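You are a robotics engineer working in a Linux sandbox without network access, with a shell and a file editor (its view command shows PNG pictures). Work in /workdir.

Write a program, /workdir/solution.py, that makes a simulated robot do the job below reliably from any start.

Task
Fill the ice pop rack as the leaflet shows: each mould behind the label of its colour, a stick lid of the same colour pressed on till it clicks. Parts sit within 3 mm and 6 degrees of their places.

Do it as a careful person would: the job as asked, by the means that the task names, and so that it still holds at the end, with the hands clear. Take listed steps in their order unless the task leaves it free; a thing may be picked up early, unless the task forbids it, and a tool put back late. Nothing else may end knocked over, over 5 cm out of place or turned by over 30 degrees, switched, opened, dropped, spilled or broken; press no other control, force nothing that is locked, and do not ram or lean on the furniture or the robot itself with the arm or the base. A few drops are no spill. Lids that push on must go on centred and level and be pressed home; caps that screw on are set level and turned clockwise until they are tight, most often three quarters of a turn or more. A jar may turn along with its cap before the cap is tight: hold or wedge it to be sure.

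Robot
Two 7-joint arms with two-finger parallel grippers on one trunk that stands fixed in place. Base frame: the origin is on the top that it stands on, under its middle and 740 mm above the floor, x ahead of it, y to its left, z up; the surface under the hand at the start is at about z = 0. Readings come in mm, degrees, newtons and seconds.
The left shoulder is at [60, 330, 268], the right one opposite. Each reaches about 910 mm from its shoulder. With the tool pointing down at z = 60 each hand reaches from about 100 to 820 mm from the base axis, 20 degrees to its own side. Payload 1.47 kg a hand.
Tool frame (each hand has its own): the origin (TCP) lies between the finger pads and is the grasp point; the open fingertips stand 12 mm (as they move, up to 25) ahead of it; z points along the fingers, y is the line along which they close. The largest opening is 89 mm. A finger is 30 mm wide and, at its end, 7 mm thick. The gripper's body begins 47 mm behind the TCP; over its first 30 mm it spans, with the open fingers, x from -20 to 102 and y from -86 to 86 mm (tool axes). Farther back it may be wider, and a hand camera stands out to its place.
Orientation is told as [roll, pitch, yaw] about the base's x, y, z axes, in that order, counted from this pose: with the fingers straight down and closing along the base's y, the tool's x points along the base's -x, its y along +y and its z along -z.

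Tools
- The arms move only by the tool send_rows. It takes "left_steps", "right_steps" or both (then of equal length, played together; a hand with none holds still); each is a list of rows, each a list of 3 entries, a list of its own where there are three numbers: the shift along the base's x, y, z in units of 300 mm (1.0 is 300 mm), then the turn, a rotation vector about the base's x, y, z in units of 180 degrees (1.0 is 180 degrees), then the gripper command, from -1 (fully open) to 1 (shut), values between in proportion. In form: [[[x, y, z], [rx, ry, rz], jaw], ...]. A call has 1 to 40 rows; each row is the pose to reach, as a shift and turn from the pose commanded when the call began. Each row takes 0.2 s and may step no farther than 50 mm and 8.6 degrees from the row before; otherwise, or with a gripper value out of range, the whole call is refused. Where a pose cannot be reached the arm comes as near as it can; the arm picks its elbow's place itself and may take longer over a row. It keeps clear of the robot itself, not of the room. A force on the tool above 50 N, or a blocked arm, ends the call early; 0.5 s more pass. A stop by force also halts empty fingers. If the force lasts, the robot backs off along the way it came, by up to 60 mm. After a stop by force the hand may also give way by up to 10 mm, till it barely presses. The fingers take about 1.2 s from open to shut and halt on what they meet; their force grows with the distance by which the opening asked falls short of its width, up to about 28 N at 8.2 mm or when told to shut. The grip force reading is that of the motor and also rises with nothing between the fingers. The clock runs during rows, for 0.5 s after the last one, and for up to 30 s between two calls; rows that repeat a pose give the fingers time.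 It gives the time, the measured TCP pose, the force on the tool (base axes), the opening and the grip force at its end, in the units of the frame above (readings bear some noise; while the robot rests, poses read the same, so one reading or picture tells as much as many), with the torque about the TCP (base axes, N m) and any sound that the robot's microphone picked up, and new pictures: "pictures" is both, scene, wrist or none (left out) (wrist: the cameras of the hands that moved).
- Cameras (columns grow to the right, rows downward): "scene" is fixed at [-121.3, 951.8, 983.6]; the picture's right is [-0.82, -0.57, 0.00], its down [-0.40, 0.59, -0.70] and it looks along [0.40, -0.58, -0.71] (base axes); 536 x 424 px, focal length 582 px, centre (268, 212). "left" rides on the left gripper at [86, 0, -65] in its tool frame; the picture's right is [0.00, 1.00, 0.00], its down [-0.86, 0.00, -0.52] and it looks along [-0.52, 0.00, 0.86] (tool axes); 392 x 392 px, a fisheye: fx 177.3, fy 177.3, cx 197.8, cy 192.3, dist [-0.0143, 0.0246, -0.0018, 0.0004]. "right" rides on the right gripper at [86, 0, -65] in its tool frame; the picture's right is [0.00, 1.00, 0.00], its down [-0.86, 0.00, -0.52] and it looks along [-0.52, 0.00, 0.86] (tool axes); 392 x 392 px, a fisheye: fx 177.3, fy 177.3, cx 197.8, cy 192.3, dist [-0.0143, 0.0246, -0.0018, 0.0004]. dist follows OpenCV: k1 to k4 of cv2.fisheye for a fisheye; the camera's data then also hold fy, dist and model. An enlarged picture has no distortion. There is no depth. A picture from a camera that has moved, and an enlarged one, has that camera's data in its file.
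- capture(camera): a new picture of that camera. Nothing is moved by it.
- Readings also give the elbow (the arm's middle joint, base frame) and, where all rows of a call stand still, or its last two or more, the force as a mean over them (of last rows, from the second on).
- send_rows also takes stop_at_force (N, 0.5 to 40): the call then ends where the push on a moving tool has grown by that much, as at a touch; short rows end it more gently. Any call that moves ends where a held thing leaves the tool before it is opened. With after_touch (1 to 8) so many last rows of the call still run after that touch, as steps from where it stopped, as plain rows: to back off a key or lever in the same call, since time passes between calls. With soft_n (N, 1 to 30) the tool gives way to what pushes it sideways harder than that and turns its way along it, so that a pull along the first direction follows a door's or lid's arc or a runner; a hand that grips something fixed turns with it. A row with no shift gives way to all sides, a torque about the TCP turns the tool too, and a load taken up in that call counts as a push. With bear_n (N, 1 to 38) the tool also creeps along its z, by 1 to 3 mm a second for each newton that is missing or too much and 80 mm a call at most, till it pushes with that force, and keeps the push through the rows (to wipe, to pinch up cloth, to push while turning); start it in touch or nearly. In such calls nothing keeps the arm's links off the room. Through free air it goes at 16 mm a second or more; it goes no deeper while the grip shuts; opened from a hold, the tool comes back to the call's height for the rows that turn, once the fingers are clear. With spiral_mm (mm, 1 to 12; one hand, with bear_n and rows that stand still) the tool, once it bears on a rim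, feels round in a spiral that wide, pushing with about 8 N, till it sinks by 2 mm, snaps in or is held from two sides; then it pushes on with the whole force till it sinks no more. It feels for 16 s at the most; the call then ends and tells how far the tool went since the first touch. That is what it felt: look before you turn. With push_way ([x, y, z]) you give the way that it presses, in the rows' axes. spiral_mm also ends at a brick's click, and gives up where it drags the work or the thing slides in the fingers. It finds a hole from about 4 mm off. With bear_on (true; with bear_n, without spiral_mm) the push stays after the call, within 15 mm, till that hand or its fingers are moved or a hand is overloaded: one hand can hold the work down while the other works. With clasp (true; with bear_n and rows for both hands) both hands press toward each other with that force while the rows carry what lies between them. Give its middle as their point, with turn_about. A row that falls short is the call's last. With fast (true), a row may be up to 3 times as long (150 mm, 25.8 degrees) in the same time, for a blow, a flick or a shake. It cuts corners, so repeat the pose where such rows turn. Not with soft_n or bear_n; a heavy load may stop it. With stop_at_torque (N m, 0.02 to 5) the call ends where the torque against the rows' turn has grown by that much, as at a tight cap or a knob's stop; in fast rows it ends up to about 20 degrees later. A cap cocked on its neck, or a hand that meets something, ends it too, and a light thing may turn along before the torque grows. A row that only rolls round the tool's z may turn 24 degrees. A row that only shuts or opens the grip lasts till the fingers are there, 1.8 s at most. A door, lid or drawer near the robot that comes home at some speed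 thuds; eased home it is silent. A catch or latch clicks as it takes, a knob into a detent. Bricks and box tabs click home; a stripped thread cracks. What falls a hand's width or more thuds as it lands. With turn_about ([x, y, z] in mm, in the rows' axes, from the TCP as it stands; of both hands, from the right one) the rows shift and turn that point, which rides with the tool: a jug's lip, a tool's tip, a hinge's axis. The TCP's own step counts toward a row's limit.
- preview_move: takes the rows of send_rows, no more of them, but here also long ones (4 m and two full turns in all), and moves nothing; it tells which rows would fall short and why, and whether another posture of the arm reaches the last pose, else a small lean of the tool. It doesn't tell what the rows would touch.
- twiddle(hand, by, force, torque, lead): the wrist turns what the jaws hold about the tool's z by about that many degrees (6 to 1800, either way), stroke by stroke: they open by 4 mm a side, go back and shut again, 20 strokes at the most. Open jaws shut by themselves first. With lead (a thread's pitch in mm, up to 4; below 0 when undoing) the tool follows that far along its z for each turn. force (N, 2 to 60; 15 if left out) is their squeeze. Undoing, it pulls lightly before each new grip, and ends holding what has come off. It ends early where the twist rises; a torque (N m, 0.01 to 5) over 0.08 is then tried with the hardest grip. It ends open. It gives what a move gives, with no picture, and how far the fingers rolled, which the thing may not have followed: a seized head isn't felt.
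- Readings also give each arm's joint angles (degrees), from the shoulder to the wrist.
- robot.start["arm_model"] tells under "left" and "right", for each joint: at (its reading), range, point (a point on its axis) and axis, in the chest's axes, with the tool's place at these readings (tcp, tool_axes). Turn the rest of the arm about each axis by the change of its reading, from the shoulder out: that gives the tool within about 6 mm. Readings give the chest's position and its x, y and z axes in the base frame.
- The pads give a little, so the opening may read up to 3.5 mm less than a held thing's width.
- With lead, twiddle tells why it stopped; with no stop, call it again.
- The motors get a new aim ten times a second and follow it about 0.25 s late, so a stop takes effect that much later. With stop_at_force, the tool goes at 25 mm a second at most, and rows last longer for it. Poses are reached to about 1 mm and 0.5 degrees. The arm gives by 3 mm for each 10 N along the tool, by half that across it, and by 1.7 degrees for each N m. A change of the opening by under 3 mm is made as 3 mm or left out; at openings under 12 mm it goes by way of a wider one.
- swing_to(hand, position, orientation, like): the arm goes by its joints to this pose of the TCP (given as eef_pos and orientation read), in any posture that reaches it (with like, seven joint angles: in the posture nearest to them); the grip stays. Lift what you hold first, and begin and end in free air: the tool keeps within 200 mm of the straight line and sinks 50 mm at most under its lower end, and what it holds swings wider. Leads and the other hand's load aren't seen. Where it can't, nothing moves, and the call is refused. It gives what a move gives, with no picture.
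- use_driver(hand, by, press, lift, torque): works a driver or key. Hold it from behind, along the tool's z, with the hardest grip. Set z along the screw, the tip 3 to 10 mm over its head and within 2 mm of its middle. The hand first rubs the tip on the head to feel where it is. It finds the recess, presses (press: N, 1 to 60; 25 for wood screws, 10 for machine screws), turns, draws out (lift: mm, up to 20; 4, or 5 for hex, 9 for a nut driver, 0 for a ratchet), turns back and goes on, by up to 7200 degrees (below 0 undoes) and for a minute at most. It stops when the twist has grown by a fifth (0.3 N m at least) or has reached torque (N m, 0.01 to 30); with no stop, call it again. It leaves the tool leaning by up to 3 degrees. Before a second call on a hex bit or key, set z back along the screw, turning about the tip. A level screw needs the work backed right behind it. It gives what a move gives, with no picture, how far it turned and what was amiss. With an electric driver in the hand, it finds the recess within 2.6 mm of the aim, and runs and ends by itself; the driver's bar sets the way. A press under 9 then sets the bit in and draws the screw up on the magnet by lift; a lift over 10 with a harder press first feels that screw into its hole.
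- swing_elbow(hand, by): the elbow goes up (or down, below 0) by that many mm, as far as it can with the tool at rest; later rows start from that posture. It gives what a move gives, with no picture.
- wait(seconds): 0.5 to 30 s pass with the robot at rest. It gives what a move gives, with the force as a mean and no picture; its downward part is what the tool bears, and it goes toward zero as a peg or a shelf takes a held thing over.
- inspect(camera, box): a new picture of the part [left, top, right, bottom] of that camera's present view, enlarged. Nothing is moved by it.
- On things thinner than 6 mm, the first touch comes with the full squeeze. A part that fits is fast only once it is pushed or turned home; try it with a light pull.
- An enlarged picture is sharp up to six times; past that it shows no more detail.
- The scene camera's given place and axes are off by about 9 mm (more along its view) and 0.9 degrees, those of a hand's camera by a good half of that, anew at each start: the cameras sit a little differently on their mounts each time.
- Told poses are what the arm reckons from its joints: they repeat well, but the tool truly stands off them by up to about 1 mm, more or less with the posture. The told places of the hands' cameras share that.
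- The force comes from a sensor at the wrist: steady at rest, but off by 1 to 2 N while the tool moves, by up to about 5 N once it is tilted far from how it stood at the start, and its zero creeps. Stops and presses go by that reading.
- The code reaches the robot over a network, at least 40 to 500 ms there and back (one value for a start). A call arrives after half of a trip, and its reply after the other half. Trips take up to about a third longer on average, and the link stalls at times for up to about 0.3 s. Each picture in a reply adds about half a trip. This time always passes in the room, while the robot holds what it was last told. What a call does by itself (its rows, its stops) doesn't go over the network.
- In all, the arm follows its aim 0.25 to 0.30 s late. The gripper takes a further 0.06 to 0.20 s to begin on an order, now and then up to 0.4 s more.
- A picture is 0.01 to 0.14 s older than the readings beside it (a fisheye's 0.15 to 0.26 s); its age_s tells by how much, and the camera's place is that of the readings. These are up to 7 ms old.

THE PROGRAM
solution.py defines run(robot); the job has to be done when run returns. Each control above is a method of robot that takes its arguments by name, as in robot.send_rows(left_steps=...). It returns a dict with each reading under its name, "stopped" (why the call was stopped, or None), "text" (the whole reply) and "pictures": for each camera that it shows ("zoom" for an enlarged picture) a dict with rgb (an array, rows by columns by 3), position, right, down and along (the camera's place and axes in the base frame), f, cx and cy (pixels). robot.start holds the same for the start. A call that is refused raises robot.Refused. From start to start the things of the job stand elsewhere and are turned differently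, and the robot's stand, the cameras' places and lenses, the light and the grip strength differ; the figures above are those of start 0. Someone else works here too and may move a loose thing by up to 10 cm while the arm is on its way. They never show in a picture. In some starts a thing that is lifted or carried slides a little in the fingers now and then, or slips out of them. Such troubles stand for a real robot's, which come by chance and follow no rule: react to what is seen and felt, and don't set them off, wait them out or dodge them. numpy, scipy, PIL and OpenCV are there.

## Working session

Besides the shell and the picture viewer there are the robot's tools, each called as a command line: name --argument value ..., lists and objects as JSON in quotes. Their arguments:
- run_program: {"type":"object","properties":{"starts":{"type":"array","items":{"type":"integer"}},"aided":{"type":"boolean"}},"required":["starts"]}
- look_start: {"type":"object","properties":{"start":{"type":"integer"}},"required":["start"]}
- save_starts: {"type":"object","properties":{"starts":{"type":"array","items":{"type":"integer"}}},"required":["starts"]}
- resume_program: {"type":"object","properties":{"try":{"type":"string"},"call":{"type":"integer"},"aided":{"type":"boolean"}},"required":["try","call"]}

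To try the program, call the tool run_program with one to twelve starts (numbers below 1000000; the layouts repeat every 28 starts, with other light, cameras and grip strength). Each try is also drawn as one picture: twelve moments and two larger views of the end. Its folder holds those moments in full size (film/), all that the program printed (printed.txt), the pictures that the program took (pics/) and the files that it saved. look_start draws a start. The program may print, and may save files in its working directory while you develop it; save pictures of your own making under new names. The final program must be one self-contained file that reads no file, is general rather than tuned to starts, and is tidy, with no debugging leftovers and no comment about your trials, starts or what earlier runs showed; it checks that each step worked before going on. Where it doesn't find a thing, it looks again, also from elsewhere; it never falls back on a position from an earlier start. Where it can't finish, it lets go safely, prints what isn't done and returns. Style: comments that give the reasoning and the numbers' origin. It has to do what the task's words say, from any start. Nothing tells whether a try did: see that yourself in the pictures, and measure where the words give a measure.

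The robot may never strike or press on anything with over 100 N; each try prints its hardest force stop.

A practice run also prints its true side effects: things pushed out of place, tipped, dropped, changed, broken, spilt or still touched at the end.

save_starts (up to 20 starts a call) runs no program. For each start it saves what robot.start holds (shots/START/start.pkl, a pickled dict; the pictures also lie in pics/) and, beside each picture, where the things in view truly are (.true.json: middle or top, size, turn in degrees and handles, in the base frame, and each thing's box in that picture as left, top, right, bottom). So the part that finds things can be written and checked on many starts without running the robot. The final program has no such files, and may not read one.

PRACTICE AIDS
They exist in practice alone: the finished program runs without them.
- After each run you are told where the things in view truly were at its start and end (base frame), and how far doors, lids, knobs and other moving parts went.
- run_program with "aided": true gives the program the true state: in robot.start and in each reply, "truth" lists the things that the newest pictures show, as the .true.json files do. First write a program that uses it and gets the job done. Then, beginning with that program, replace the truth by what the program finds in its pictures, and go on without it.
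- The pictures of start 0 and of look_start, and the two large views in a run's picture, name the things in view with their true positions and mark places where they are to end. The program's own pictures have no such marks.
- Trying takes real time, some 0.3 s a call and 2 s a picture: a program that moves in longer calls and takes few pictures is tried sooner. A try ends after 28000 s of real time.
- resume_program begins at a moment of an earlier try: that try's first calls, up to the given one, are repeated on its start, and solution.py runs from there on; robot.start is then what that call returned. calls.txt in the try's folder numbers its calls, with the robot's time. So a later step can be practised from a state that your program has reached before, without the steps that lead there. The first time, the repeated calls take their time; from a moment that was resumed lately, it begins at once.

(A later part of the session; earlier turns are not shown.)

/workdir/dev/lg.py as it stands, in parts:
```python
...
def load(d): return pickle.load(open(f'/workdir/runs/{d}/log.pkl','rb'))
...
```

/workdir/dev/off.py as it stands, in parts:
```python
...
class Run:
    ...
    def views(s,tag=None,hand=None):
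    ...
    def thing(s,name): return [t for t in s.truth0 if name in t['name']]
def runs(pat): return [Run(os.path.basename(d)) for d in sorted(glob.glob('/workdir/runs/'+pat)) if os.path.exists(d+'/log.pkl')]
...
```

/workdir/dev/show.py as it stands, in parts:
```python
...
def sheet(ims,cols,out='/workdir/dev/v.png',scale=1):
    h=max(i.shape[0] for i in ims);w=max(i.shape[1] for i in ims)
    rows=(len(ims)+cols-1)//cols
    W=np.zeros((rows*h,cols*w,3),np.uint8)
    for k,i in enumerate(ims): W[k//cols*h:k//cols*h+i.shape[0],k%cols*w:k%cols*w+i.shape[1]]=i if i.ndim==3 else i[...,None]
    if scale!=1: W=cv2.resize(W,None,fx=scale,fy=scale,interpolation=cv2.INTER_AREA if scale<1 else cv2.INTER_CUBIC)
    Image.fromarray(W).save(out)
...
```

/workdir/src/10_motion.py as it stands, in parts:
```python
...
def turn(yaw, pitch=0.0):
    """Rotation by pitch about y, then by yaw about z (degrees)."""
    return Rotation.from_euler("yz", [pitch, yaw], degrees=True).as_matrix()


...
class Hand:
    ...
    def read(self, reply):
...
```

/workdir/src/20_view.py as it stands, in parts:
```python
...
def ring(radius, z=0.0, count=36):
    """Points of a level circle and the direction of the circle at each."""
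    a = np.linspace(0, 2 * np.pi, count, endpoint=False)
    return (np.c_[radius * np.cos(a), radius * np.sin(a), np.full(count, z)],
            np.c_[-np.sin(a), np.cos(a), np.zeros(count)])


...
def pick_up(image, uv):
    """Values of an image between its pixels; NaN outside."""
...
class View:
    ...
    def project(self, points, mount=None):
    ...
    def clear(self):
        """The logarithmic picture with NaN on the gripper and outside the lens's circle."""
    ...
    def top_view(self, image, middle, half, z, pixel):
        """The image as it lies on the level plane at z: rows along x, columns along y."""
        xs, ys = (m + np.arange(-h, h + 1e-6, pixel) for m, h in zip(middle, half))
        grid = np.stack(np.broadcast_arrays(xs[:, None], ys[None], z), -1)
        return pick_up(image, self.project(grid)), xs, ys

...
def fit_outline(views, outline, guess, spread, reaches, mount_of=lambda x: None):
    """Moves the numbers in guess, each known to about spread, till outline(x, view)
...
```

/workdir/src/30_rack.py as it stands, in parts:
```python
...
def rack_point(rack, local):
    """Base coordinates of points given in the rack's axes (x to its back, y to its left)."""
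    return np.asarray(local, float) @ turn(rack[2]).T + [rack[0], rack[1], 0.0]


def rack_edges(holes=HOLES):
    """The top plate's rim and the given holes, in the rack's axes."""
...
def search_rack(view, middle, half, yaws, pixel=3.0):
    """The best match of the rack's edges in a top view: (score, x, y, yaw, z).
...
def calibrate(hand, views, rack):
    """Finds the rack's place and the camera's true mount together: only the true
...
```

```bash
cd /workdir; cat dev/hook.py dev/skel.py dev/off.py dev/t_cal.py dev/show.py dev/lg.py
```

```text
# ===== dev hook =====
import pickle as _pk, traceback as _tb, sys as _sys
_real_run = run
class _Spy:
    def __init__(s, r): s.r = r; s.start = r.start; s.Refused = r.Refused; s.log = [('start', {}, r.start, [])]
    def __getattr__(s, n):
        f = getattr(s.r, n)
        def g(**k):
            out = f(**k)
            fr = _sys._getframe(1); st = []
            while fr and len(st) < 7: st.append(fr.f_code.co_name); fr = fr.f_back
            s.log.append((n, k, out, st + [globals().get('TAG', [''])[0]]))
            if n != 'preview_move' and (out.get('stopped') or out.get('heard')):
                print('   #%d t=%s' % (len(s.log) - 1, out.get('clock')), st[1:3], str(out.get('stopped'))[:110], out.get('heard') or '')
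            return out
        return g
def run(robot):
    spy = _Spy(robot)
    try: _real_run(spy)
    except Exception: _tb.print_exc(file=_sys.stdout)
    _pk.dump(spy.log, open('log.pkl', 'wb'))
TAG=['']
class View:
    def __init__(s,shot,hand): pass
def run(robot):
    L,R=Hand(robot,'left'),Hand(robot,'right')
    def T(name,near=None):
        ts=[t for t in robot.log[-1][2].get('truth',[]) if name in t['name']]
        if near is None: return ts
        return min(ts,key=lambda t:np.linalg.norm(np.array(t['centre'][:2])-near[:2])) if ts else None
    def go(h,path,tag,**k):
        TAG[0]=tag;return h.move(path,**k)
    c=np.array(T('rack')[0]['centre'])
    M=T('mould');D=T('lid')
    for h in(R,L):
        p=pose([330,330*h.side,300],90*h.side)
        go(h,[pose([min(h.aim[0],400),h.aim[1],max(h.aim[2],310)],h.aim[3]),pose([330,h.aim[1] if h.aim[1]*h.side>100 else 100*h.side,310],h.aim[3]),p],'ready',look=True)
    for h in(R,L):
        s=h.side
        go(h,[pose([300,120*s,300],90*s)],'find',look=True)
        for dx,dy,z,yaw in[(0,60*s,170,90),(-50,0,170,165),(-70,0,150,10),(0,30*s,230,50)]:
            go(h,[pose([c[0]+dx,c[1]+dy,z],yaw*s)],'cal',look=True)
        for x,y,yaw in([(280,330,170),(330,330,90)] if s>0 else [(300,-230,170),(310,-280,90)]):
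            go(h,[pose([x,y,250],yaw*s)],'survey',look=True)
        if s<0: go(h,[pose([310,-380,280],-90)],'park')
    slots=[(c[0]+dx,c[1]+dy,col) for dx in(39,-39) for dy,col in((78,'white'),(0,'purple'),(-78,'orange'))]
    ok=[]
    def inhand(h,name,tag):
        t=T(name,h.tcp)
        if t: print('   ',tag,np.round((np.array(t['centre'])-h.tcp)@h.axes,0),'tilt',t['tilt'],'yaw',round(wrap(t['yaw']-h.aim[3])),'gap',h.gap)
        return t
    def after_drop(h,name):
        robot.wait(seconds=2)
        go(h,[raised(h.aim,230)],'drop',look=True,gap=60)
        print('    DROPPED',[(t['name'],t['centre'],t['tilt']) for t in T('ice pop mould')+T('lid') if t['tilt']>4 or t['name'].startswith(name)])
        go(h,[pose([310,h.aim[1],230],150*h.side)],'drop',look=True)
    for kind,h,pool in(('mould',L,M),('lid',R,D)):
      for x,y,col in (slots if kind=='mould' else [slots[i] for i in(2,1,0,5,4,3)]):
        if kind=='lid' and (x,y) not in ok: continue
        ms=[t for t in pool if t['name'].startswith(col)]
        m=max(ms,key=lambda t:np.linalg.norm(t['centre'][:2]-h.shoulder));pool.remove(m)
        print(kind,col,m['centre'])
        name=m['name']
        for k in range(4):
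            p=np.array(m['centre'])
            if kind=='mould':
                opts=[(90,0),(135,0)]+[(h.easy_yaw(p)+d,l) for l in(0,-10,-20,-30) for d in(0,-30,30)];gz=68;gap=60
            else:
                yy=wrap(m['yaw']+90,180)-90
                opts=[(yy,0),(yy,10),(yy,-10),(yy,20),(yy,30),(yy-180,20)];gz=80;gap=32
            for yaw,lean in opts:
                g=pose([p[0],p[1],gz],yaw,lean);z=axes_of(g)[:,2];g=shifted(g,-5*z+UP*abs(lean)*(.15 if kind=='lid' else 0))
                path=[shifted(g,-85*z)]
                if h.reaches(path+[g,shifted(g,UP*100)]): break
            else: print('unreachable');break
            if lean or k: print('    grasp',round(yaw),lean)
            go(h,path,'hover_'+kind,gap=gap,look=True)
            m2=T(name,p)
            if np.linalg.norm(np.array(m2['centre'])-p)>3: print('    MOVED at hover',p,m2['centre'],m2['yaw']);m=m2;continue
            go(h,[shifted(g,-40*z)],'down')
            st=go(h,[g],'grasp_'+kind,guard=6,step=5,look=True)
            if st: h.picture()
            m2=T(name,p)
            if st or np.linalg.norm(np.array(m2['centre'])-p)>3: print('    MOVED at grasp',p,m2['centre'],st);m=m2;go(h,path,'back');continue
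            break
        h.grip(0)
        H=170 if kind=='mould' else 210
        st=go(h,[shifted(h.aim,UP*100)],'lift_'+kind,look=True,step=25)
        if not st:
            inhand(h,name,'lift')
            over=pose([x,y,H],90*h.side,lean)
            st=go(h,[raised(h.aim,max(H,h.aim[2])),over,raised(over,H-(5 if kind=='mould' else 35))],'over_'+kind,look=True)
        if st: after_drop(h,col);continue
        t=inhand(h,name,'over')
        if t['tilt']>3:
            u=(np.array(t['centre'])-h.tcp)@h.axes;print('    tilted')
        off=np.array(t['centre'])-h.tcp
        goal=np.array([x,y,43 if kind=='mould' else 74])-off
        st=go(h,[pose(goal+[0,0,62 if kind=='mould' else 50],90*h.side,lean)],'entry_'+kind,look=True,step=20)
        if st: after_drop(h,col);continue
        inhand(h,name,'entry')
        st=go(h,[pose(goal+[0,0,10],90*h.side,lean)],'in',guard=4,step=5)
        if not st: st=go(h,[pose(goal+[0,0,-5],90*h.side,lean)],'seat',guard=3,step=1.5)
        print('    touch',np.round(h.tcp-goal,1),h.force)
        if kind=='lid' and h.tcp[2]-goal[2]<6:
            for i in range(12):
                go(h,[shifted(h.aim,np.r_[h.force[:2]*.2,-2])],'press',step=1,pressing=True,rest=2)
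                print('      ',np.round(h.aim[:3]-goal,1),np.round(h.tcp-goal,1),h.force,h.heard)
                if 'snap' in h.heard or h.force[2]>38: break
            go(h,[shifted(h.aim,UP*(h.tcp[2]-h.aim[2]))],'relax',step=3,pressing=True)
        h.grip(gap)
        go(h,[shifted(h.aim,UP*70)],'done_'+kind,look=True)
        t=T(name,np.array([x,y]));print('    end',np.round(np.array(t['centre'])-[x,y,0]),t['tilt'],t['yaw'] if kind=='lid' else '')
        if abs(t['centre'][2]-43)<3: ok.append((x,y))
      go(h,[raised(h.aim,230),pose([c[0],c[1]+60*h.side,230],90*h.side)],'check',look=True)
      go(h,[pose([310,380*h.side,280],90*h.side)],'park')
import glob,pickle,sys,os,types,numpy as np,cv2,time
sys.path.insert(0,'/workdir/dev')
from show import sheet
exec(compile(''.join(open(f).read() for f in sorted(glob.glob('/workdir/src/*.py'))),'SRC','exec'))
class Run:
    def __init__(s,d):
        s.d=d;s.log=pickle.load(open(f'/workdir/runs/{d}/log.pkl','rb'))
        rob=types.SimpleNamespace(start=s.log[0][2]);s.hands={h:Hand(rob,h) for h in('left','right')}
        s.truth0=rob.start.get('truth',[])
        f=f'/workdir/runs/{d}/mount.pkl'
        if os.path.exists(f):
            for h,m in pickle.load(open(f,'rb')).items(): s.hands[h].mount=m
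    def views(s,tag=None,hand=None):
        out=[];last=s.log[0][2]
        for i,(n,k,r,st) in enumerate(s.log):
            if 'left_eef_pos' in r: last=r
            if i==0 or (tag and not any(st[-1].startswith(t) or t in st[:-1] for t in tag.split(','))): continue
            for h,p in (r.get('pictures') or {}).items():
                if h not in s.hands or (hand and h!=hand): continue
                H=s.hands[h];H.read(last);v=View(p,H);v.rgb=p['rgb'];v.i=i;v.truth=r.get('truth',[]);v.tag=st[-1];v.shot=p;out.append(v)
        return out
    def thing(s,name): return [t for t in s.truth0 if name in t['name']]
def runs(pat): return [Run(os.path.basename(d)) for d in sorted(glob.glob('/workdir/runs/'+pat)) if os.path.exists(d+'/log.pkl')]
def draw(v,pts,col=(255,0,0),im=None,k=2):
    im=cv2.resize(v.rgb,None,fx=k,fy=k,interpolation=cv2.INTER_CUBIC) if im is None else im
    for u in v.project(pts.reshape(-1,3)): cv2.circle(im,(int(round((u[0]+.5)*k-.5)),int(round((u[1]+.5)*k-.5))),1 if k>2 else 0,col,-1)
    return im
from off import *
for R in runs(sys.argv[1]):
    c=R.thing('rack')[0]['centre']
    for h,H in R.hands.items():
        H.mount=np.zeros(6);t=time.time()
        v=R.views('find',h)[0]
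        b=search_rack(v,(300,60),(180,300),np.arange(-39,40,3));t1=time.time()-t
        V=R.views('cal',h)
        r=calibrate(H,V,np.array(b[1:4]))
        P,D=rack_edges();sh=fit_outline(V,lambda x,view:(rack_point(x,P),D@turn(x[2]).T),r,np.ones(3),(2,))[1]
        print(R.d,h,np.round(b,2),'err',np.round(r-[c[0],c[1],0],2),np.round(H.mount,1),np.round(sh,2),round(t1,1),round(time.time()-t,1))
    pickle.dump({h:H.mount for h,H in R.hands.items()},open(f'/workdir/runs/{R.d}/mount.pkl','wb'))
import sys,pickle,numpy as np,cv2
from PIL import Image
def sheet(ims,cols,out='/workdir/dev/v.png',scale=1):
    h=max(i.shape[0] for i in ims);w=max(i.shape[1] for i in ims)
    rows=(len(ims)+cols-1)//cols
    W=np.zeros((rows*h,cols*w,3),np.uint8)
    for k,i in enumerate(ims): W[k//cols*h:k//cols*h+i.shape[0],k%cols*w:k%cols*w+i.shape[1]]=i if i.ndim==3 else i[...,None]
    if scale!=1: W=cv2.resize(W,None,fx=scale,fy=scale,interpolation=cv2.INTER_AREA if scale<1 else cv2.INTER_CUBIC)
    Image.fromarray(W).save(out)
if __name__=='__main__':
    L=pickle.load(open(sys.argv[1]+'/log.pkl','rb'));ims=[]
    for k,(tag,h,r) in enumerate(L):
        if tag=='start':continue
        if len(sys.argv)>2 and not any(tag.startswith(a) for a in sys.argv[2].split(',')): continue
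        for c,p in (r.get('pictures') or {}).items():
            if c=='scene' and tag[-1]!='S': continue
            im=p['rgb'].copy();cv2.putText(im,f'{k} {tag}',(3,15),0,.55,(255,255,0),1);ims.append(im)
    sheet(ims,4)
import pickle,sys,numpy as np
def load(d): return pickle.load(open(f'/workdir/runs/{d}/log.pkl','rb'))
def line(i,e):
    n,k,r,st=e
    h='left' if 'left_steps' in k else 'right' if 'right_steps' in k else None
    s=f"#{i} {n} {st[-1] if st else ''} {'/'.join(st[1:4])} t={r.get('clock')}"
    if n=='preview_move': return s+' '+r['text'][:150]
    if h: s+=f" rows={len(k[h+'_steps'])} {r[h+'_eef_pos']} {r[h+'_orientation']} F={r[h+'_wrist_force']} gap={r[h+'_finger_gap']} q={np.round(r[h+'_joint angles']).astype(int).tolist()} el={r[h+'_elbow']}"
    ex=[l for l in r['text'].split('\n') if not l.startswith(('left_','right_','left joints','right joints','clock','chest','stops so'))]
    return (s+' '+str(ex if ex else '')).replace(', ',',')[:420]
if __name__=='__main__':
    L=load(sys.argv[1])
    for i in range(int(sys.argv[2]),min(len(L),int(sys.argv[3])+1)): print(line(i,L[i]))
```

```bash
cd /workdir/dev; cat > t_s.py <<'E'
from off import *
ims=[]
for R in runs(sys.argv[1]):
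    for v in R.views(sys.argv[2],sys.argv[3] if len(sys.argv)>3 and sys.argv[3]!='-' else None)[:int(sys.argv[4]) if len(sys.argv)>4 else 99]:
        im=v.rgb.copy();cv2.putText(im,f'{R.d[9:]} {v.i} {v.tag}',(3,15),0,.5,(255,255,0),1);ims.append(im)
sheet(ims,4)
E
python3 t_s.py 008_start12 ready,find,survey,cal - ; python3 - <<'E'
import json,glob
print(open('/workdir/shots/0/'+__import__('os').listdir('/workdir/shots/0')[0],'rb').read()[:0], glob.glob('/workdir/shots/0/*/*'))
import pickle
s=pickle.load(open('/workdir/shots/0/start.pkl','rb'));print(s.keys())
E
```

```text
b'' ['/workdir/shots/0/pics/000_scene.png', '/workdir/shots/0/pics/000_left.json', '/workdir/shots/0/pics/000_left.png', '/workdir/shots/0/pics/000_scene.json', '/workdir/shots/0/pics/000_scene.true.json', '/workdir/shots/0/pics/000_right.true.json', '/workdir/shots/0/pics/000_right.png', '/workdir/shots/0/pics/000_left.true.json', '/workdir/shots/0/pics/000_right.json']
dict_keys(['stopped', 'text', 'clock', 'left_eef_pos', 'left_orientation', 'left_wrist_force', 'left_wrist_torque', 'left_finger_gap', 'left_finger_force', 'left_joint angles', 'left_elbow', 'right_eef_pos', 'right_orientation', 'right_wrist_force', 'right_wrist_torque', 'right_finger_gap', 'right_finger_force', 'right_joint angles', 'right_elbow', 'chest position', 'chest axes', 'pictures', 'arm_model'])
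```

View /workdir/dev/v.png

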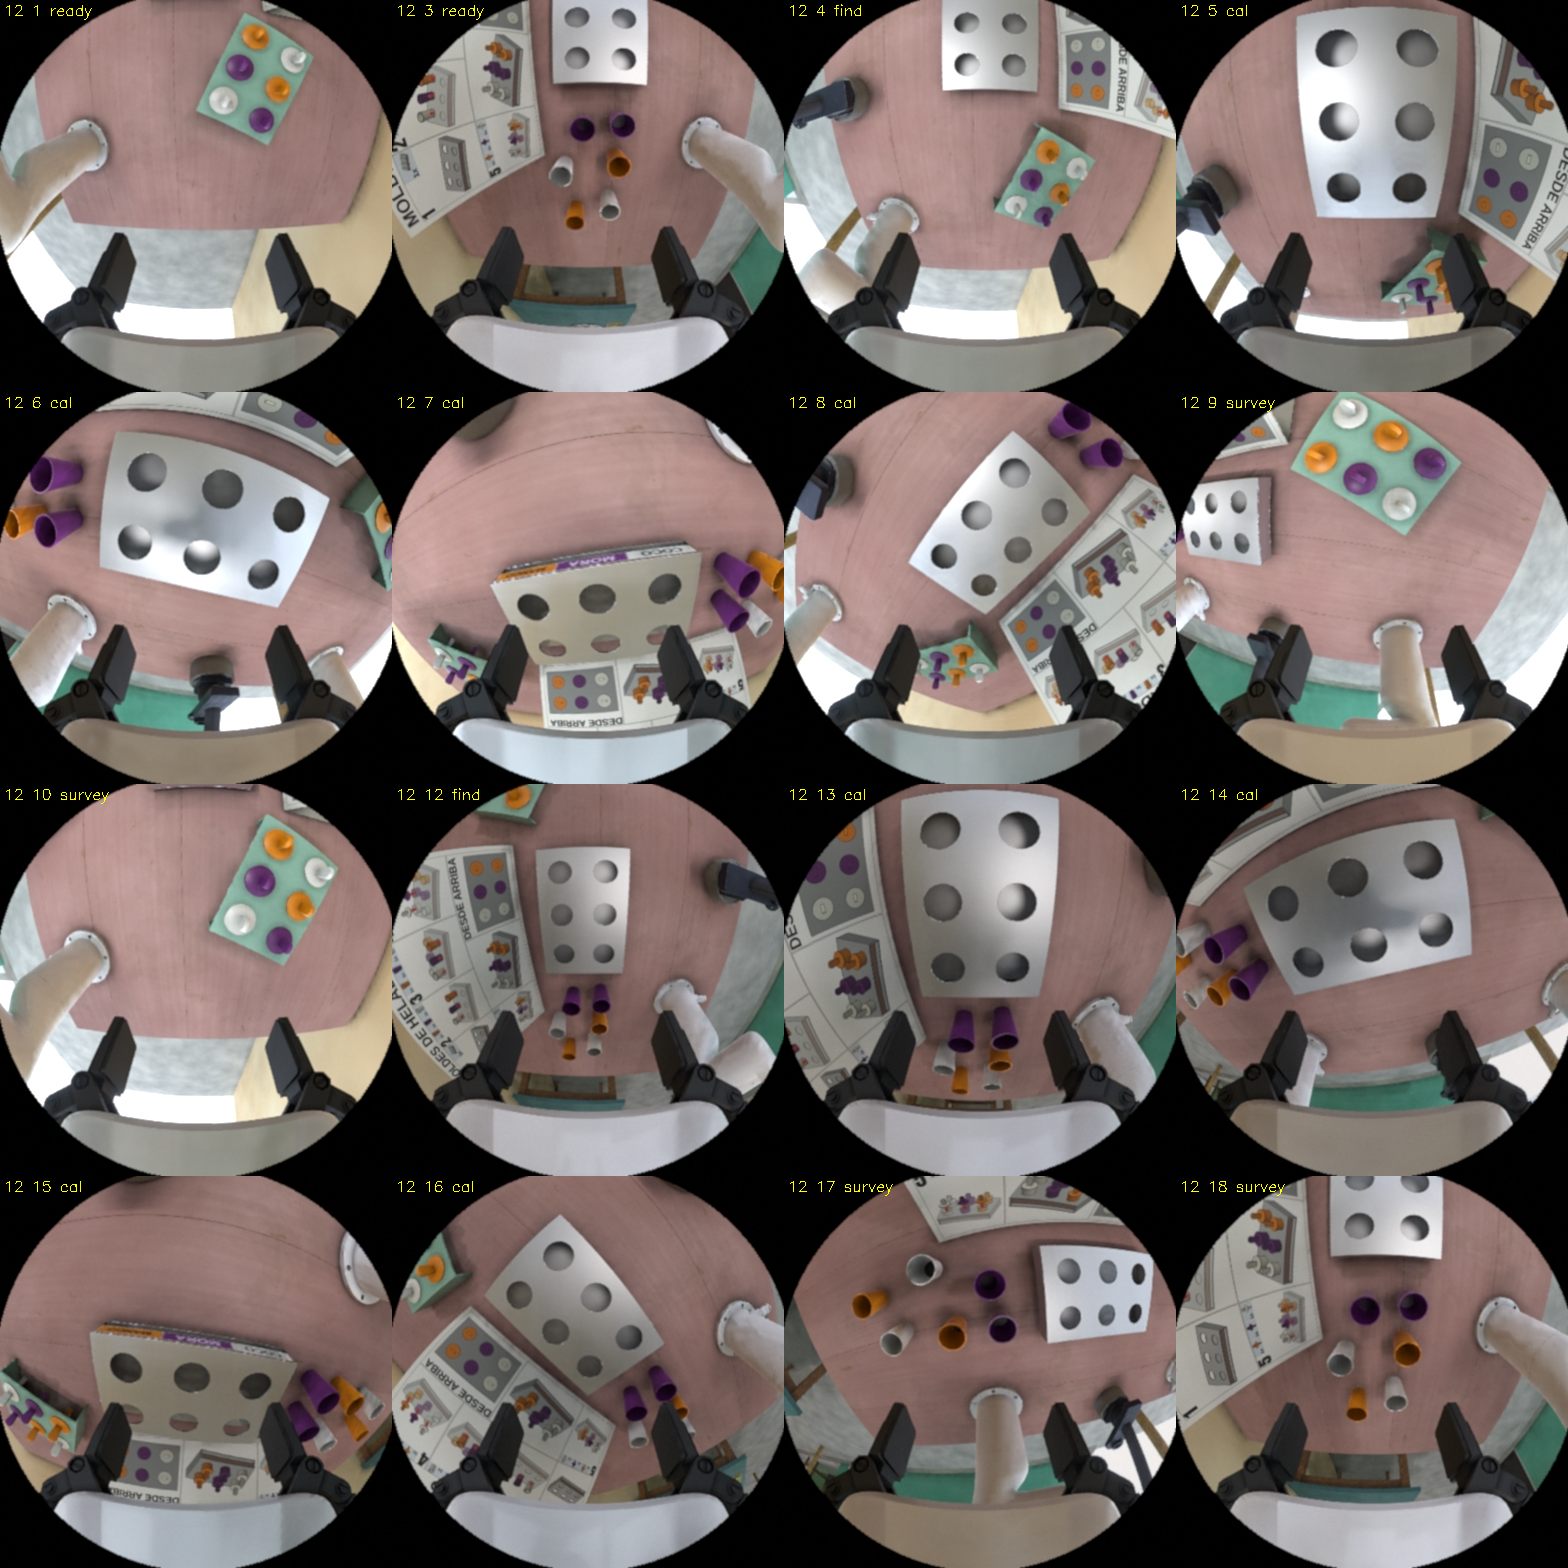

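```bash
cd /workdir/dev; cat > t_cal.py <<'E'
from off import *
for R in runs(sys.argv[1]):
    c=R.thing('rack')[0]['centre'];r=None
    for h,H in R.hands.items():
        H.mount=np.zeros(6);t=time.time()
        if r is None:
            v=R.views('find',h)[0]
            r=np.array(search_rack(v,(300,60),(180,300),np.arange(-39,40,3))[1:4])
        V=R.views('cal',h)
        r=calibrate(H,V,r)
        P,D=rack_edges();sh=fit_outline(V,lambda x,view:(rack_point(x,P),D@turn(x[2]).T),r,np.ones(3),(2,))[1]
        print(R.d,h,'err',np.round(r-[c[0],c[1],0],2),np.round(H.mount,1),np.round(sh,2),round(time.time()-t,1))
    pickle.dump({h:H.mount for h,H in R.hands.items()},open(f'/workdir/runs/{R.d}/mount.pkl','wb'))
E
python3 t_cal.py '008*'
python3 - <<'E'
import sys;sys.path.insert(0,'/workdir/dev')
from off import *
R=runs('008_start33')[0];ims=[]
for tag in('hover_lid','grasp_lid','lift_lid','entry_lid','hover_mould','grasp_mould','lift_mould','entry_mould'):
  V=R.views(tag)
  V=[v for v in V if v.tag==tag]
  for v in (V[0],V[2]) if 'lid' in tag else (V[0],):
    im=cv2.resize(v.rgb[70:330,66:326],None,fx=1.5,fy=1.5,interpolation=cv2.INTER_CUBIC);cv2.putText(im,f'{v.i} {v.tag}',(3,15),0,.5,(255,255,0),1);ims.append(im)
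sheet(ims,4)
E
```

```text
008_start12 left err [-0.2   0.48 -0.19] [ 2.2  1.6  2.9 -0.5 -0.   0.4] [0.97 0.97 0.93 0.98] 1.2
008_start12 right err [ 0.07  0.34 -0.2 ] [-0.4  0.1  5.9  0.3 -0.7 -0.1] [0.98 0.97 0.9  0.97] 0.5
008_start17 left err [0.05 0.21 0.29] [-1.   6.8 -1.4  0.   0.2 -0.5] [0.94 0.92 0.88 0.99] 1.2
008_start17 right err [-0.18  0.21  0.23] [-2.4 -1.2 -2.2 -0.2  0.9 -0.5] [0.97 0.98 0.92 0.98] 0.5
008_start29 left err [-0.46 -0.04 -0.07] [ 1.6 -3.9 -5.7  0.7 -0.4 -0. ] [1.   0.98 0.94 0.99] 1.2
008_start29 right err [-0.23  0.01  0.26] [-2.  -2.7  4.7 -0.1  0.4 -0.2] [0.97 0.98 0.91 0.96] 0.5
008_start33 left err [-0.08  0.26 -0.13] [-3.5  5.8 -2.3  0.1  0.1  0.5] [0.98 0.97 0.84 0.97] 1.2
008_start33 right err [-0.71  0.82  0.31] [-1.4 -0.1 -5.5 -0.2 -0.1 -0. ] [0.97 0.99 0.85 1.  ] 0.5
008_start42 left err [-0.11 -0.09 -0.07] [-5.7  0.8  1.3  0.1  0.6  0.2] [0.98 0.98 0.92 1.  ] 1.2
008_start42 right err [-0.04 -0.15 -0.09] [ 4.4  0.9 -0.7  0.1 -0.1  0.3] [0.96 0.99 0.95 1.  ] 0.5
008_start8 left err [-0.17 -0.49 -0.11] [ 0.9  2.7  4.  -0.1  0.1 -0.3] [0.99 0.99 0.93 0.99] 1.2
008_start8 right err [ 0.29 -0.07 -0.04] [-1.8 -5.5 11.3 -0.   0.3  0.3] [0.94 0.96 0.91 0.98] 0.6
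```

View /workdir/dev/v.png

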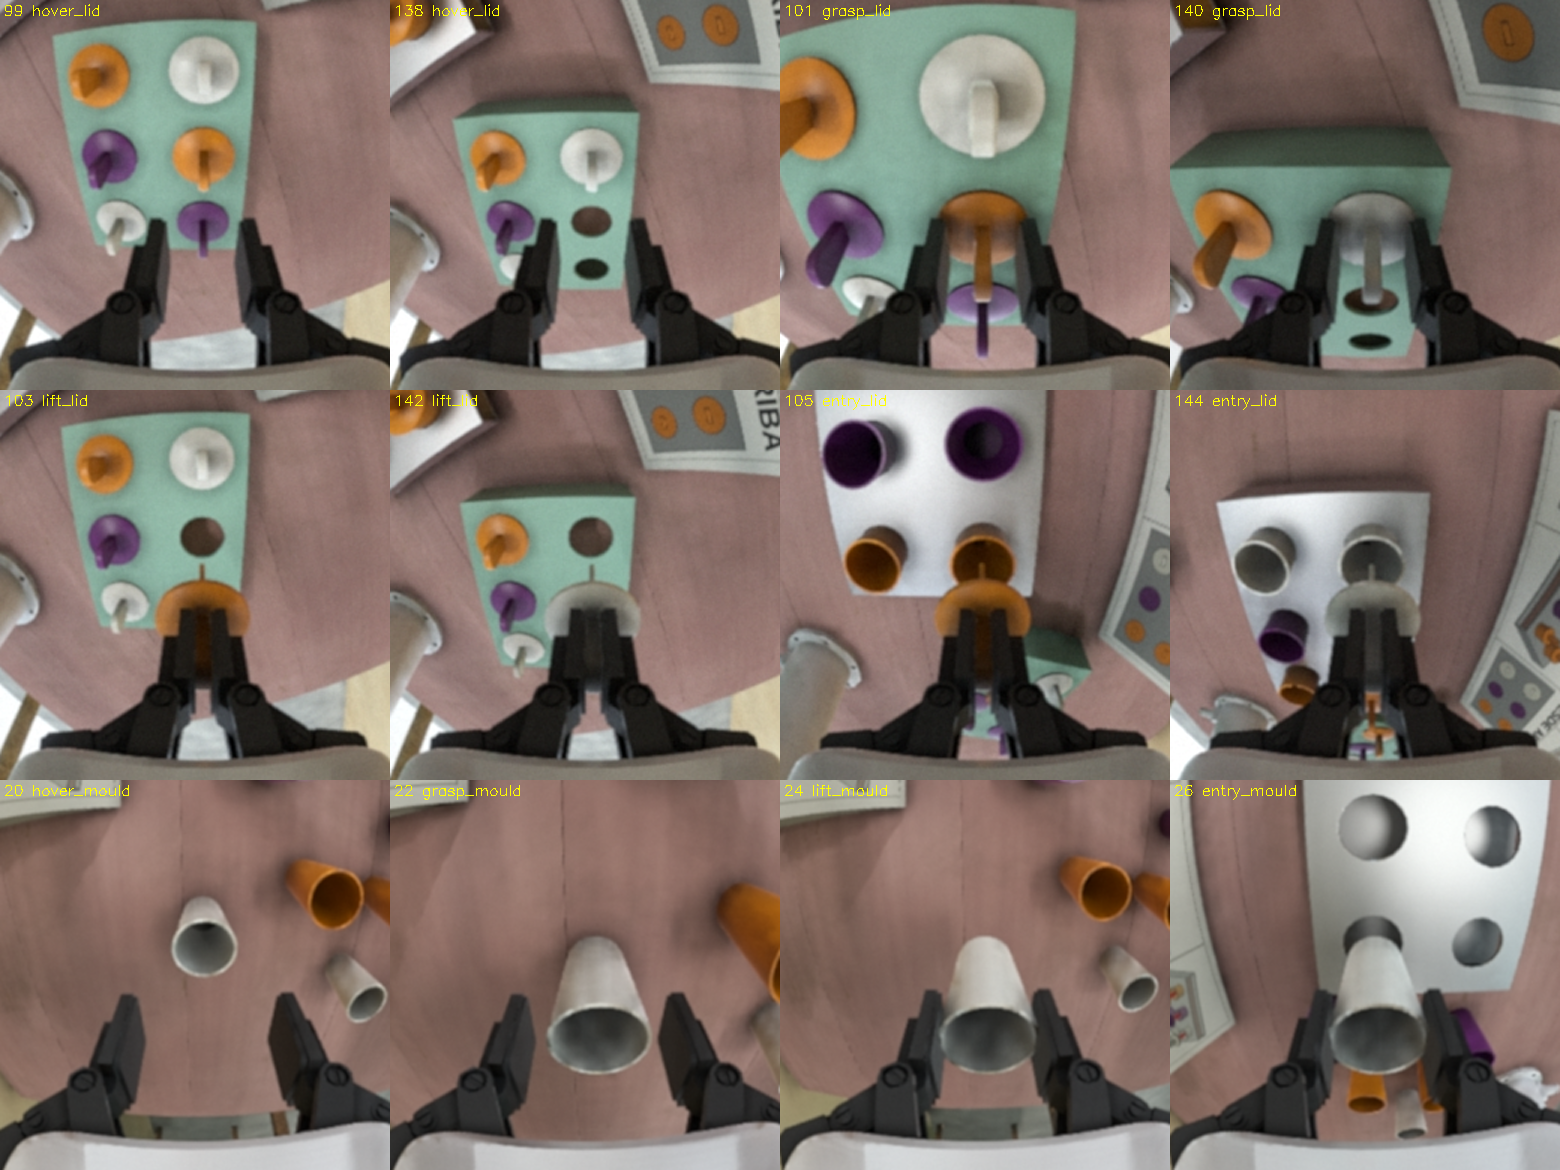

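```bash
cd /workdir/dev; cat > t_col.py <<'E'
from off import *
import collections
np.set_printoptions(suppress=True,linewidth=200)
def chroma(l): return np.stack([l[...,0]-l[...,1],l[...,2]-l[...,1],l[...,1]],-1)
for R in runs(sys.argv[1]):
  c=R.thing('rack')[0]['centre']
  for h in('left','right'):
    S=collections.defaultdict(list);W=[]
    for v in R.views('cal',h):
        g=np.array([[x,y,49] for x in(-68,0,68) for y in np.arange(-110,111,10)])+[c[0],c[1],0]
        W.append(np.nanmedian(chroma(pick_up(v.clear(),v.project(g))),0))
    w=np.median(W,0)
    for v in R.views('survey,hover,grasp,lift,entry,check',h):
        cl=v.clear()
        if v.tag=='survey':
            t,_,_=v.top_view(cl,(300,0),(200,450),0,10);S['table'].append(np.nanmedian(chroma(t).reshape(-1,3),0)[None])
        for t in v.truth:
            p=np.array(t['centre']);n=t['name']
            if 'mould' in n and 'rack' not in n and 'leaflet' not in n and n.split()[0] in('white','purple','orange'):
                pts=np.vstack([ring(r,z,12)[0] for r,z in((15,30),(8,30),(10,0))])+p;key='m'+n[0]
            elif 'lid' in n and n.split()[0] in('white','purple','orange'):
                pts=ring(16,7,24)[0]+p;key='l'+n[0]
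            else: continue
            x=chroma(pick_up(cl,v.project(pts)));x=x[np.isfinite(x).all(1)]
            if len(x)>20: S[key].append(np.median(x,0)[None])
    print(R.d,h,'white',np.round(w,2),'spread',np.round(np.std(W,0),2))
    for k in sorted(S):
        x=np.vstack(S[k])-w;print('    ',k,*[np.round(np.percentile(x[:,j],[5,50,95]),2) for j in range(3)]) if (k[0]=='m')==(h=='left') or k=='table' else 0
E
python3 t_col.py '008*' | awk 'NR<=60'
```

```text
008_start12 left white [ 0.01 -0.02  4.97] spread [0.02 0.04 0.08]
     mo [0.45 0.57 0.66] [-1.42 -1.23 -0.03] [-1.5  -1.29 -0.67]
     mp [0.1  0.71 0.81] [-0.76  0.82  0.95] [-2.59 -2.39 -1.05]
     mw [-0.02  0.01  0.25] [-0.04 -0.01  0.28] [-1.44 -0.75 -0.35]
     table [0.21 0.22 0.22] [-0.02 -0.02 -0.02] [-0.27 -0.23 -0.2 ]
008_start12 right white [-0.01  0.    5.29] spread [0.02 0.04 0.1 ]
     lo [0.42 0.46 0.48] [-1.07 -0.82 -0.62] [-0.66 -0.37 -0.3 ]
     lp [0.22 0.43 0.55] [0.29 0.45 0.6 ] [-1.26 -0.91 -0.64]
     lw [-0.01  0.    0.01] [-0.04 -0.03 -0.  ] [-0.12  0.11  0.17]
     table [0.2 0.2 0.2] [-0.03 -0.03 -0.03] [-0.26 -0.25 -0.24]
008_start17 left white [-0.04 -0.    4.76] spread [0.02 0.05 0.11]
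     mo [0.3  0.57 0.66] [-1.23 -1.03 -0.27] [-1.51 -1.27 -0.36]
     mp [0.25 0.58 0.79] [0.18 0.67 0.98] [-2.47 -2.27 -1.33]
     mw [-0.06  0.01  0.03] [-0.05 -0.02  0.08] [-0.94 -0.76 -0.48]
     table [0.2  0.21 0.22] [-0.01 -0.01 -0.01] [-0.38 -0.37 -0.36]
008_start17 right white [ 0.01 -0.02  5.15] spread [0.02 0.05 0.19]
     lo [0.41 0.45 0.48] [-1.18 -0.78 -0.55] [-0.85 -0.6  -0.39]
     lp [0.29 0.44 0.52] [0.38 0.52 0.58] [-1.42 -1.18 -0.9 ]
     lw [-0.02  0.    0.02] [-0.05 -0.03 -0.01] [-0.32 -0.11  0.11]
     table [0.2  0.21 0.21] [-0.03 -0.02 -0.02] [-0.36 -0.34 -0.32]
008_start29 left white [-0.04  0.01  5.2 ] spread [0.02 0.05 0.12]
     mo [0.51 0.55 0.61] [-1.6  -1.37 -0.99] [-1.52 -1.29 -0.96]
     mp [0.25 0.76 0.88] [-0.45  0.94  1.05] [-2.65 -2.4  -1.45]
     mw [-0.04  0.01  0.12] [-0.05 -0.    0.15] [-1.33 -0.8  -0.54]
     table [0.21 0.21 0.22] [-0.01 -0.01 -0.01] [-0.37 -0.32 -0.27]
008_start29 right white [-0.04  0.01  5.13] spread [0.02 0.05 0.1 ]
     lo [0.41 0.43 0.48] [-0.94 -0.73 -0.6 ] [-0.61 -0.46 -0.31]
     lp [0.2  0.38 0.49] [0.26 0.46 0.54] [-1.32 -1.01 -0.73]
     lw [-0.02 -0.    0.01] [-0.04 -0.02  0.  ] [-0.12 -0.01  0.11]
     table [0.19 0.19 0.2 ] [-0.03 -0.02 -0.02] [-0.37 -0.33 -0.29]
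008_start33 left white [-0.   -0.03  5.16] spread [0.02 0.06 0.13]
     mo [0.52 0.58 0.67] [-1.51 -1.25  0.06] [-1.58 -1.38 -0.87]
     mp [0.47 0.74 0.88] [-0.6   0.81  0.98] [-2.71 -2.49 -1.63]
     mw [-0.02  0.02  0.37] [-0.07 -0.03  0.44] [-1.77 -0.81 -0.35]
     table [0.23 0.23 0.24] [-0.04 -0.04 -0.04] [-0.41 -0.41 -0.4 ]
008_start33 right white [-0.01 -0.    5.19] spread [0.02 0.06 0.13]
     lo [0.42 0.45 0.47] [-0.96 -0.82 -0.65] [-0.66 -0.38 -0.26]
     lp [0.23 0.4  0.52] [0.29 0.45 0.55] [-1.38 -0.9  -0.6 ]
     lw [-0.01  0.01  0.02] [-0.05 -0.03 -0.  ] [-0.22  0.1   0.17]
     table [0.19 0.2  0.2 ] [-0.04 -0.04 -0.04] [-0.41 -0.33 -0.25]
008_start42 left white [-0.03  0.02  5.1 ] spread [0.03 0.07 0.12]
     mo [0.52 0.57 0.62] [-1.67 -1.38 -0.97] [-1.47 -1.25 -0.76]
     mp [0.22 0.75 0.87] [-0.55  0.8   0.97] [-2.52 -2.32 -1.18]
     mw [-0.01  0.01  0.37] [-0.08 -0.03  0.37] [-1.56 -0.7  -0.43]
     table [0.21 0.21 0.22] [-0.03 -0.03 -0.03] [-0.28 -0.27 -0.27]
008_start42 right white [-0.04 -0.    5.19] spread [0.03 0.06 0.14]
     lo [0.41 0.45 0.49] [-1.   -0.82 -0.62] [-0.65 -0.44 -0.28]
     lp [0.22 0.44 0.57] [0.21 0.46 0.57] [-1.28 -1.   -0.71]
     lw [0.   0.01 0.02] [-0.06 -0.04 -0.03] [-0.14  0.05  0.17]
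     table [0.22 0.22 0.22] [-0.06 -0.06 -0.05] [-0.38 -0.32 -0.25]
008_start8 left white [ 0.03 -0.05  5.01] spread [0.02 0.06 0.12]
     mo [0.52 0.55 0.64] [-1.42 -1.28 -0.38] [-1.63 -1.26 -0.8 ]
     mp [0.29 0.74 0.86] [-0.67  0.78  1.04] [-2.61 -2.31 -1.42]
     mw [-0.02  0.01  0.36] [-0.05 -0.01  0.42] [-1.65 -0.72 -0.41]
     table [0.22 0.23 0.23] [-0.02 -0.02 -0.02] [-0.37 -0.36 -0.36]
008_start8 right white [ 0.02 -0.03  5.15] spread [0.03 0.06 0.1 ]
     lo [0.36 0.43 0.48] [-0.94 -0.66 -0.4 ] [-0.68 -0.38 -0.23]
     lp [0.14 0.37 0.52] [0.17 0.42 0.55] [-1.41 -0.92 -0.55]
     lw [-0.01 -0.    0.01] [-0.04 -0.01  0.03] [-0.16  0.06  0.18]
     table [0.2  0.2  0.21] [-0.03 -0.03 -0.02] [-0.36 -0.34 -0.32]
```

```bash
cd /workdir; python3 - <<'E'
import pickle,numpy as np
np.set_printoptions(suppress=True,linewidth=200)
s=pickle.load(open('shots/0/start.pkl','rb'))
m=s['arm_model']['right']
for k,v in m.items(): print(k,np.round(v,1).tolist() if not isinstance(v,str) else v)
import json
for t in json.load(open('shots/0/pics/000_scene.true.json')) if isinstance(json.load(open('shots/0/pics/000_scene.true.json')),list) else json.load(open('shots/0/pics/000_scene.true.json')).get('things',[]):
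    if 'leaflet' in t['name'] or 'white' in t['name'] or 'rack' in t['name'] or 'drain' in t['name']: print(t)
E
cat > dev/t_m.py <<'E'
from off import *
R=runs('008_start33')[0];ims=[]
for tag in('survey','lift_mould','hover_lid','lift_lid'):
    v=[v for v in R.views(tag) if v.tag==tag][0]
    im=v.rgb.copy();m=np.isnan(v.clear()[...,0]);im[m]=im[m]//2+np.array([0,0,110],np.uint8);ims.append(im)
sheet(ims,4)
E
cd dev; python3 t_m.py
```

```text
at [35.5, -8.6, 4.9, 117.1, 0.8, 71.4, -140.0]
range [[-175.0, 175.0], [-116.0, 118.0], [-175.0, 175.0], [-3.0, 181.0], [-175.0, 175.0], [-95.0, 178.0], [-175.0, 175.0]]
point [[60.0, -330.0, 0.0], [60.0, -330.0, 0.0], [24.5, -355.3, 289.8], [64.0, -321.6, 297.6], [330.5, -95.7, 261.7], [330.5, -95.7, 261.7], [388.7, -46.7, 164.8]]
axis [[0.0, 0.0, 1.0], [-0.6, 0.8, 0.0], [-0.1, -0.1, 1.0], [-0.6, 0.8, -0.0], [0.7, 0.6, -0.3], [-0.6, 0.8, 0.0], [0.0, 0.0, -1.0]]Traceback (most recent call last):
  File "<stdin>", line 5, in <module>
    return _wrapfunc(a, 'round', decimals=decimals, out=out)
    return _wrapit(obj, method, *args, **kwds)
    result = getattr(arr, method)(*args, **kwds)
numpy._core._exceptions._UFuncOutputCastingError: Cannot cast ufunc 'multiply' output from dtype('float64') to dtype('bool') with casting rule 'same_kind'
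```

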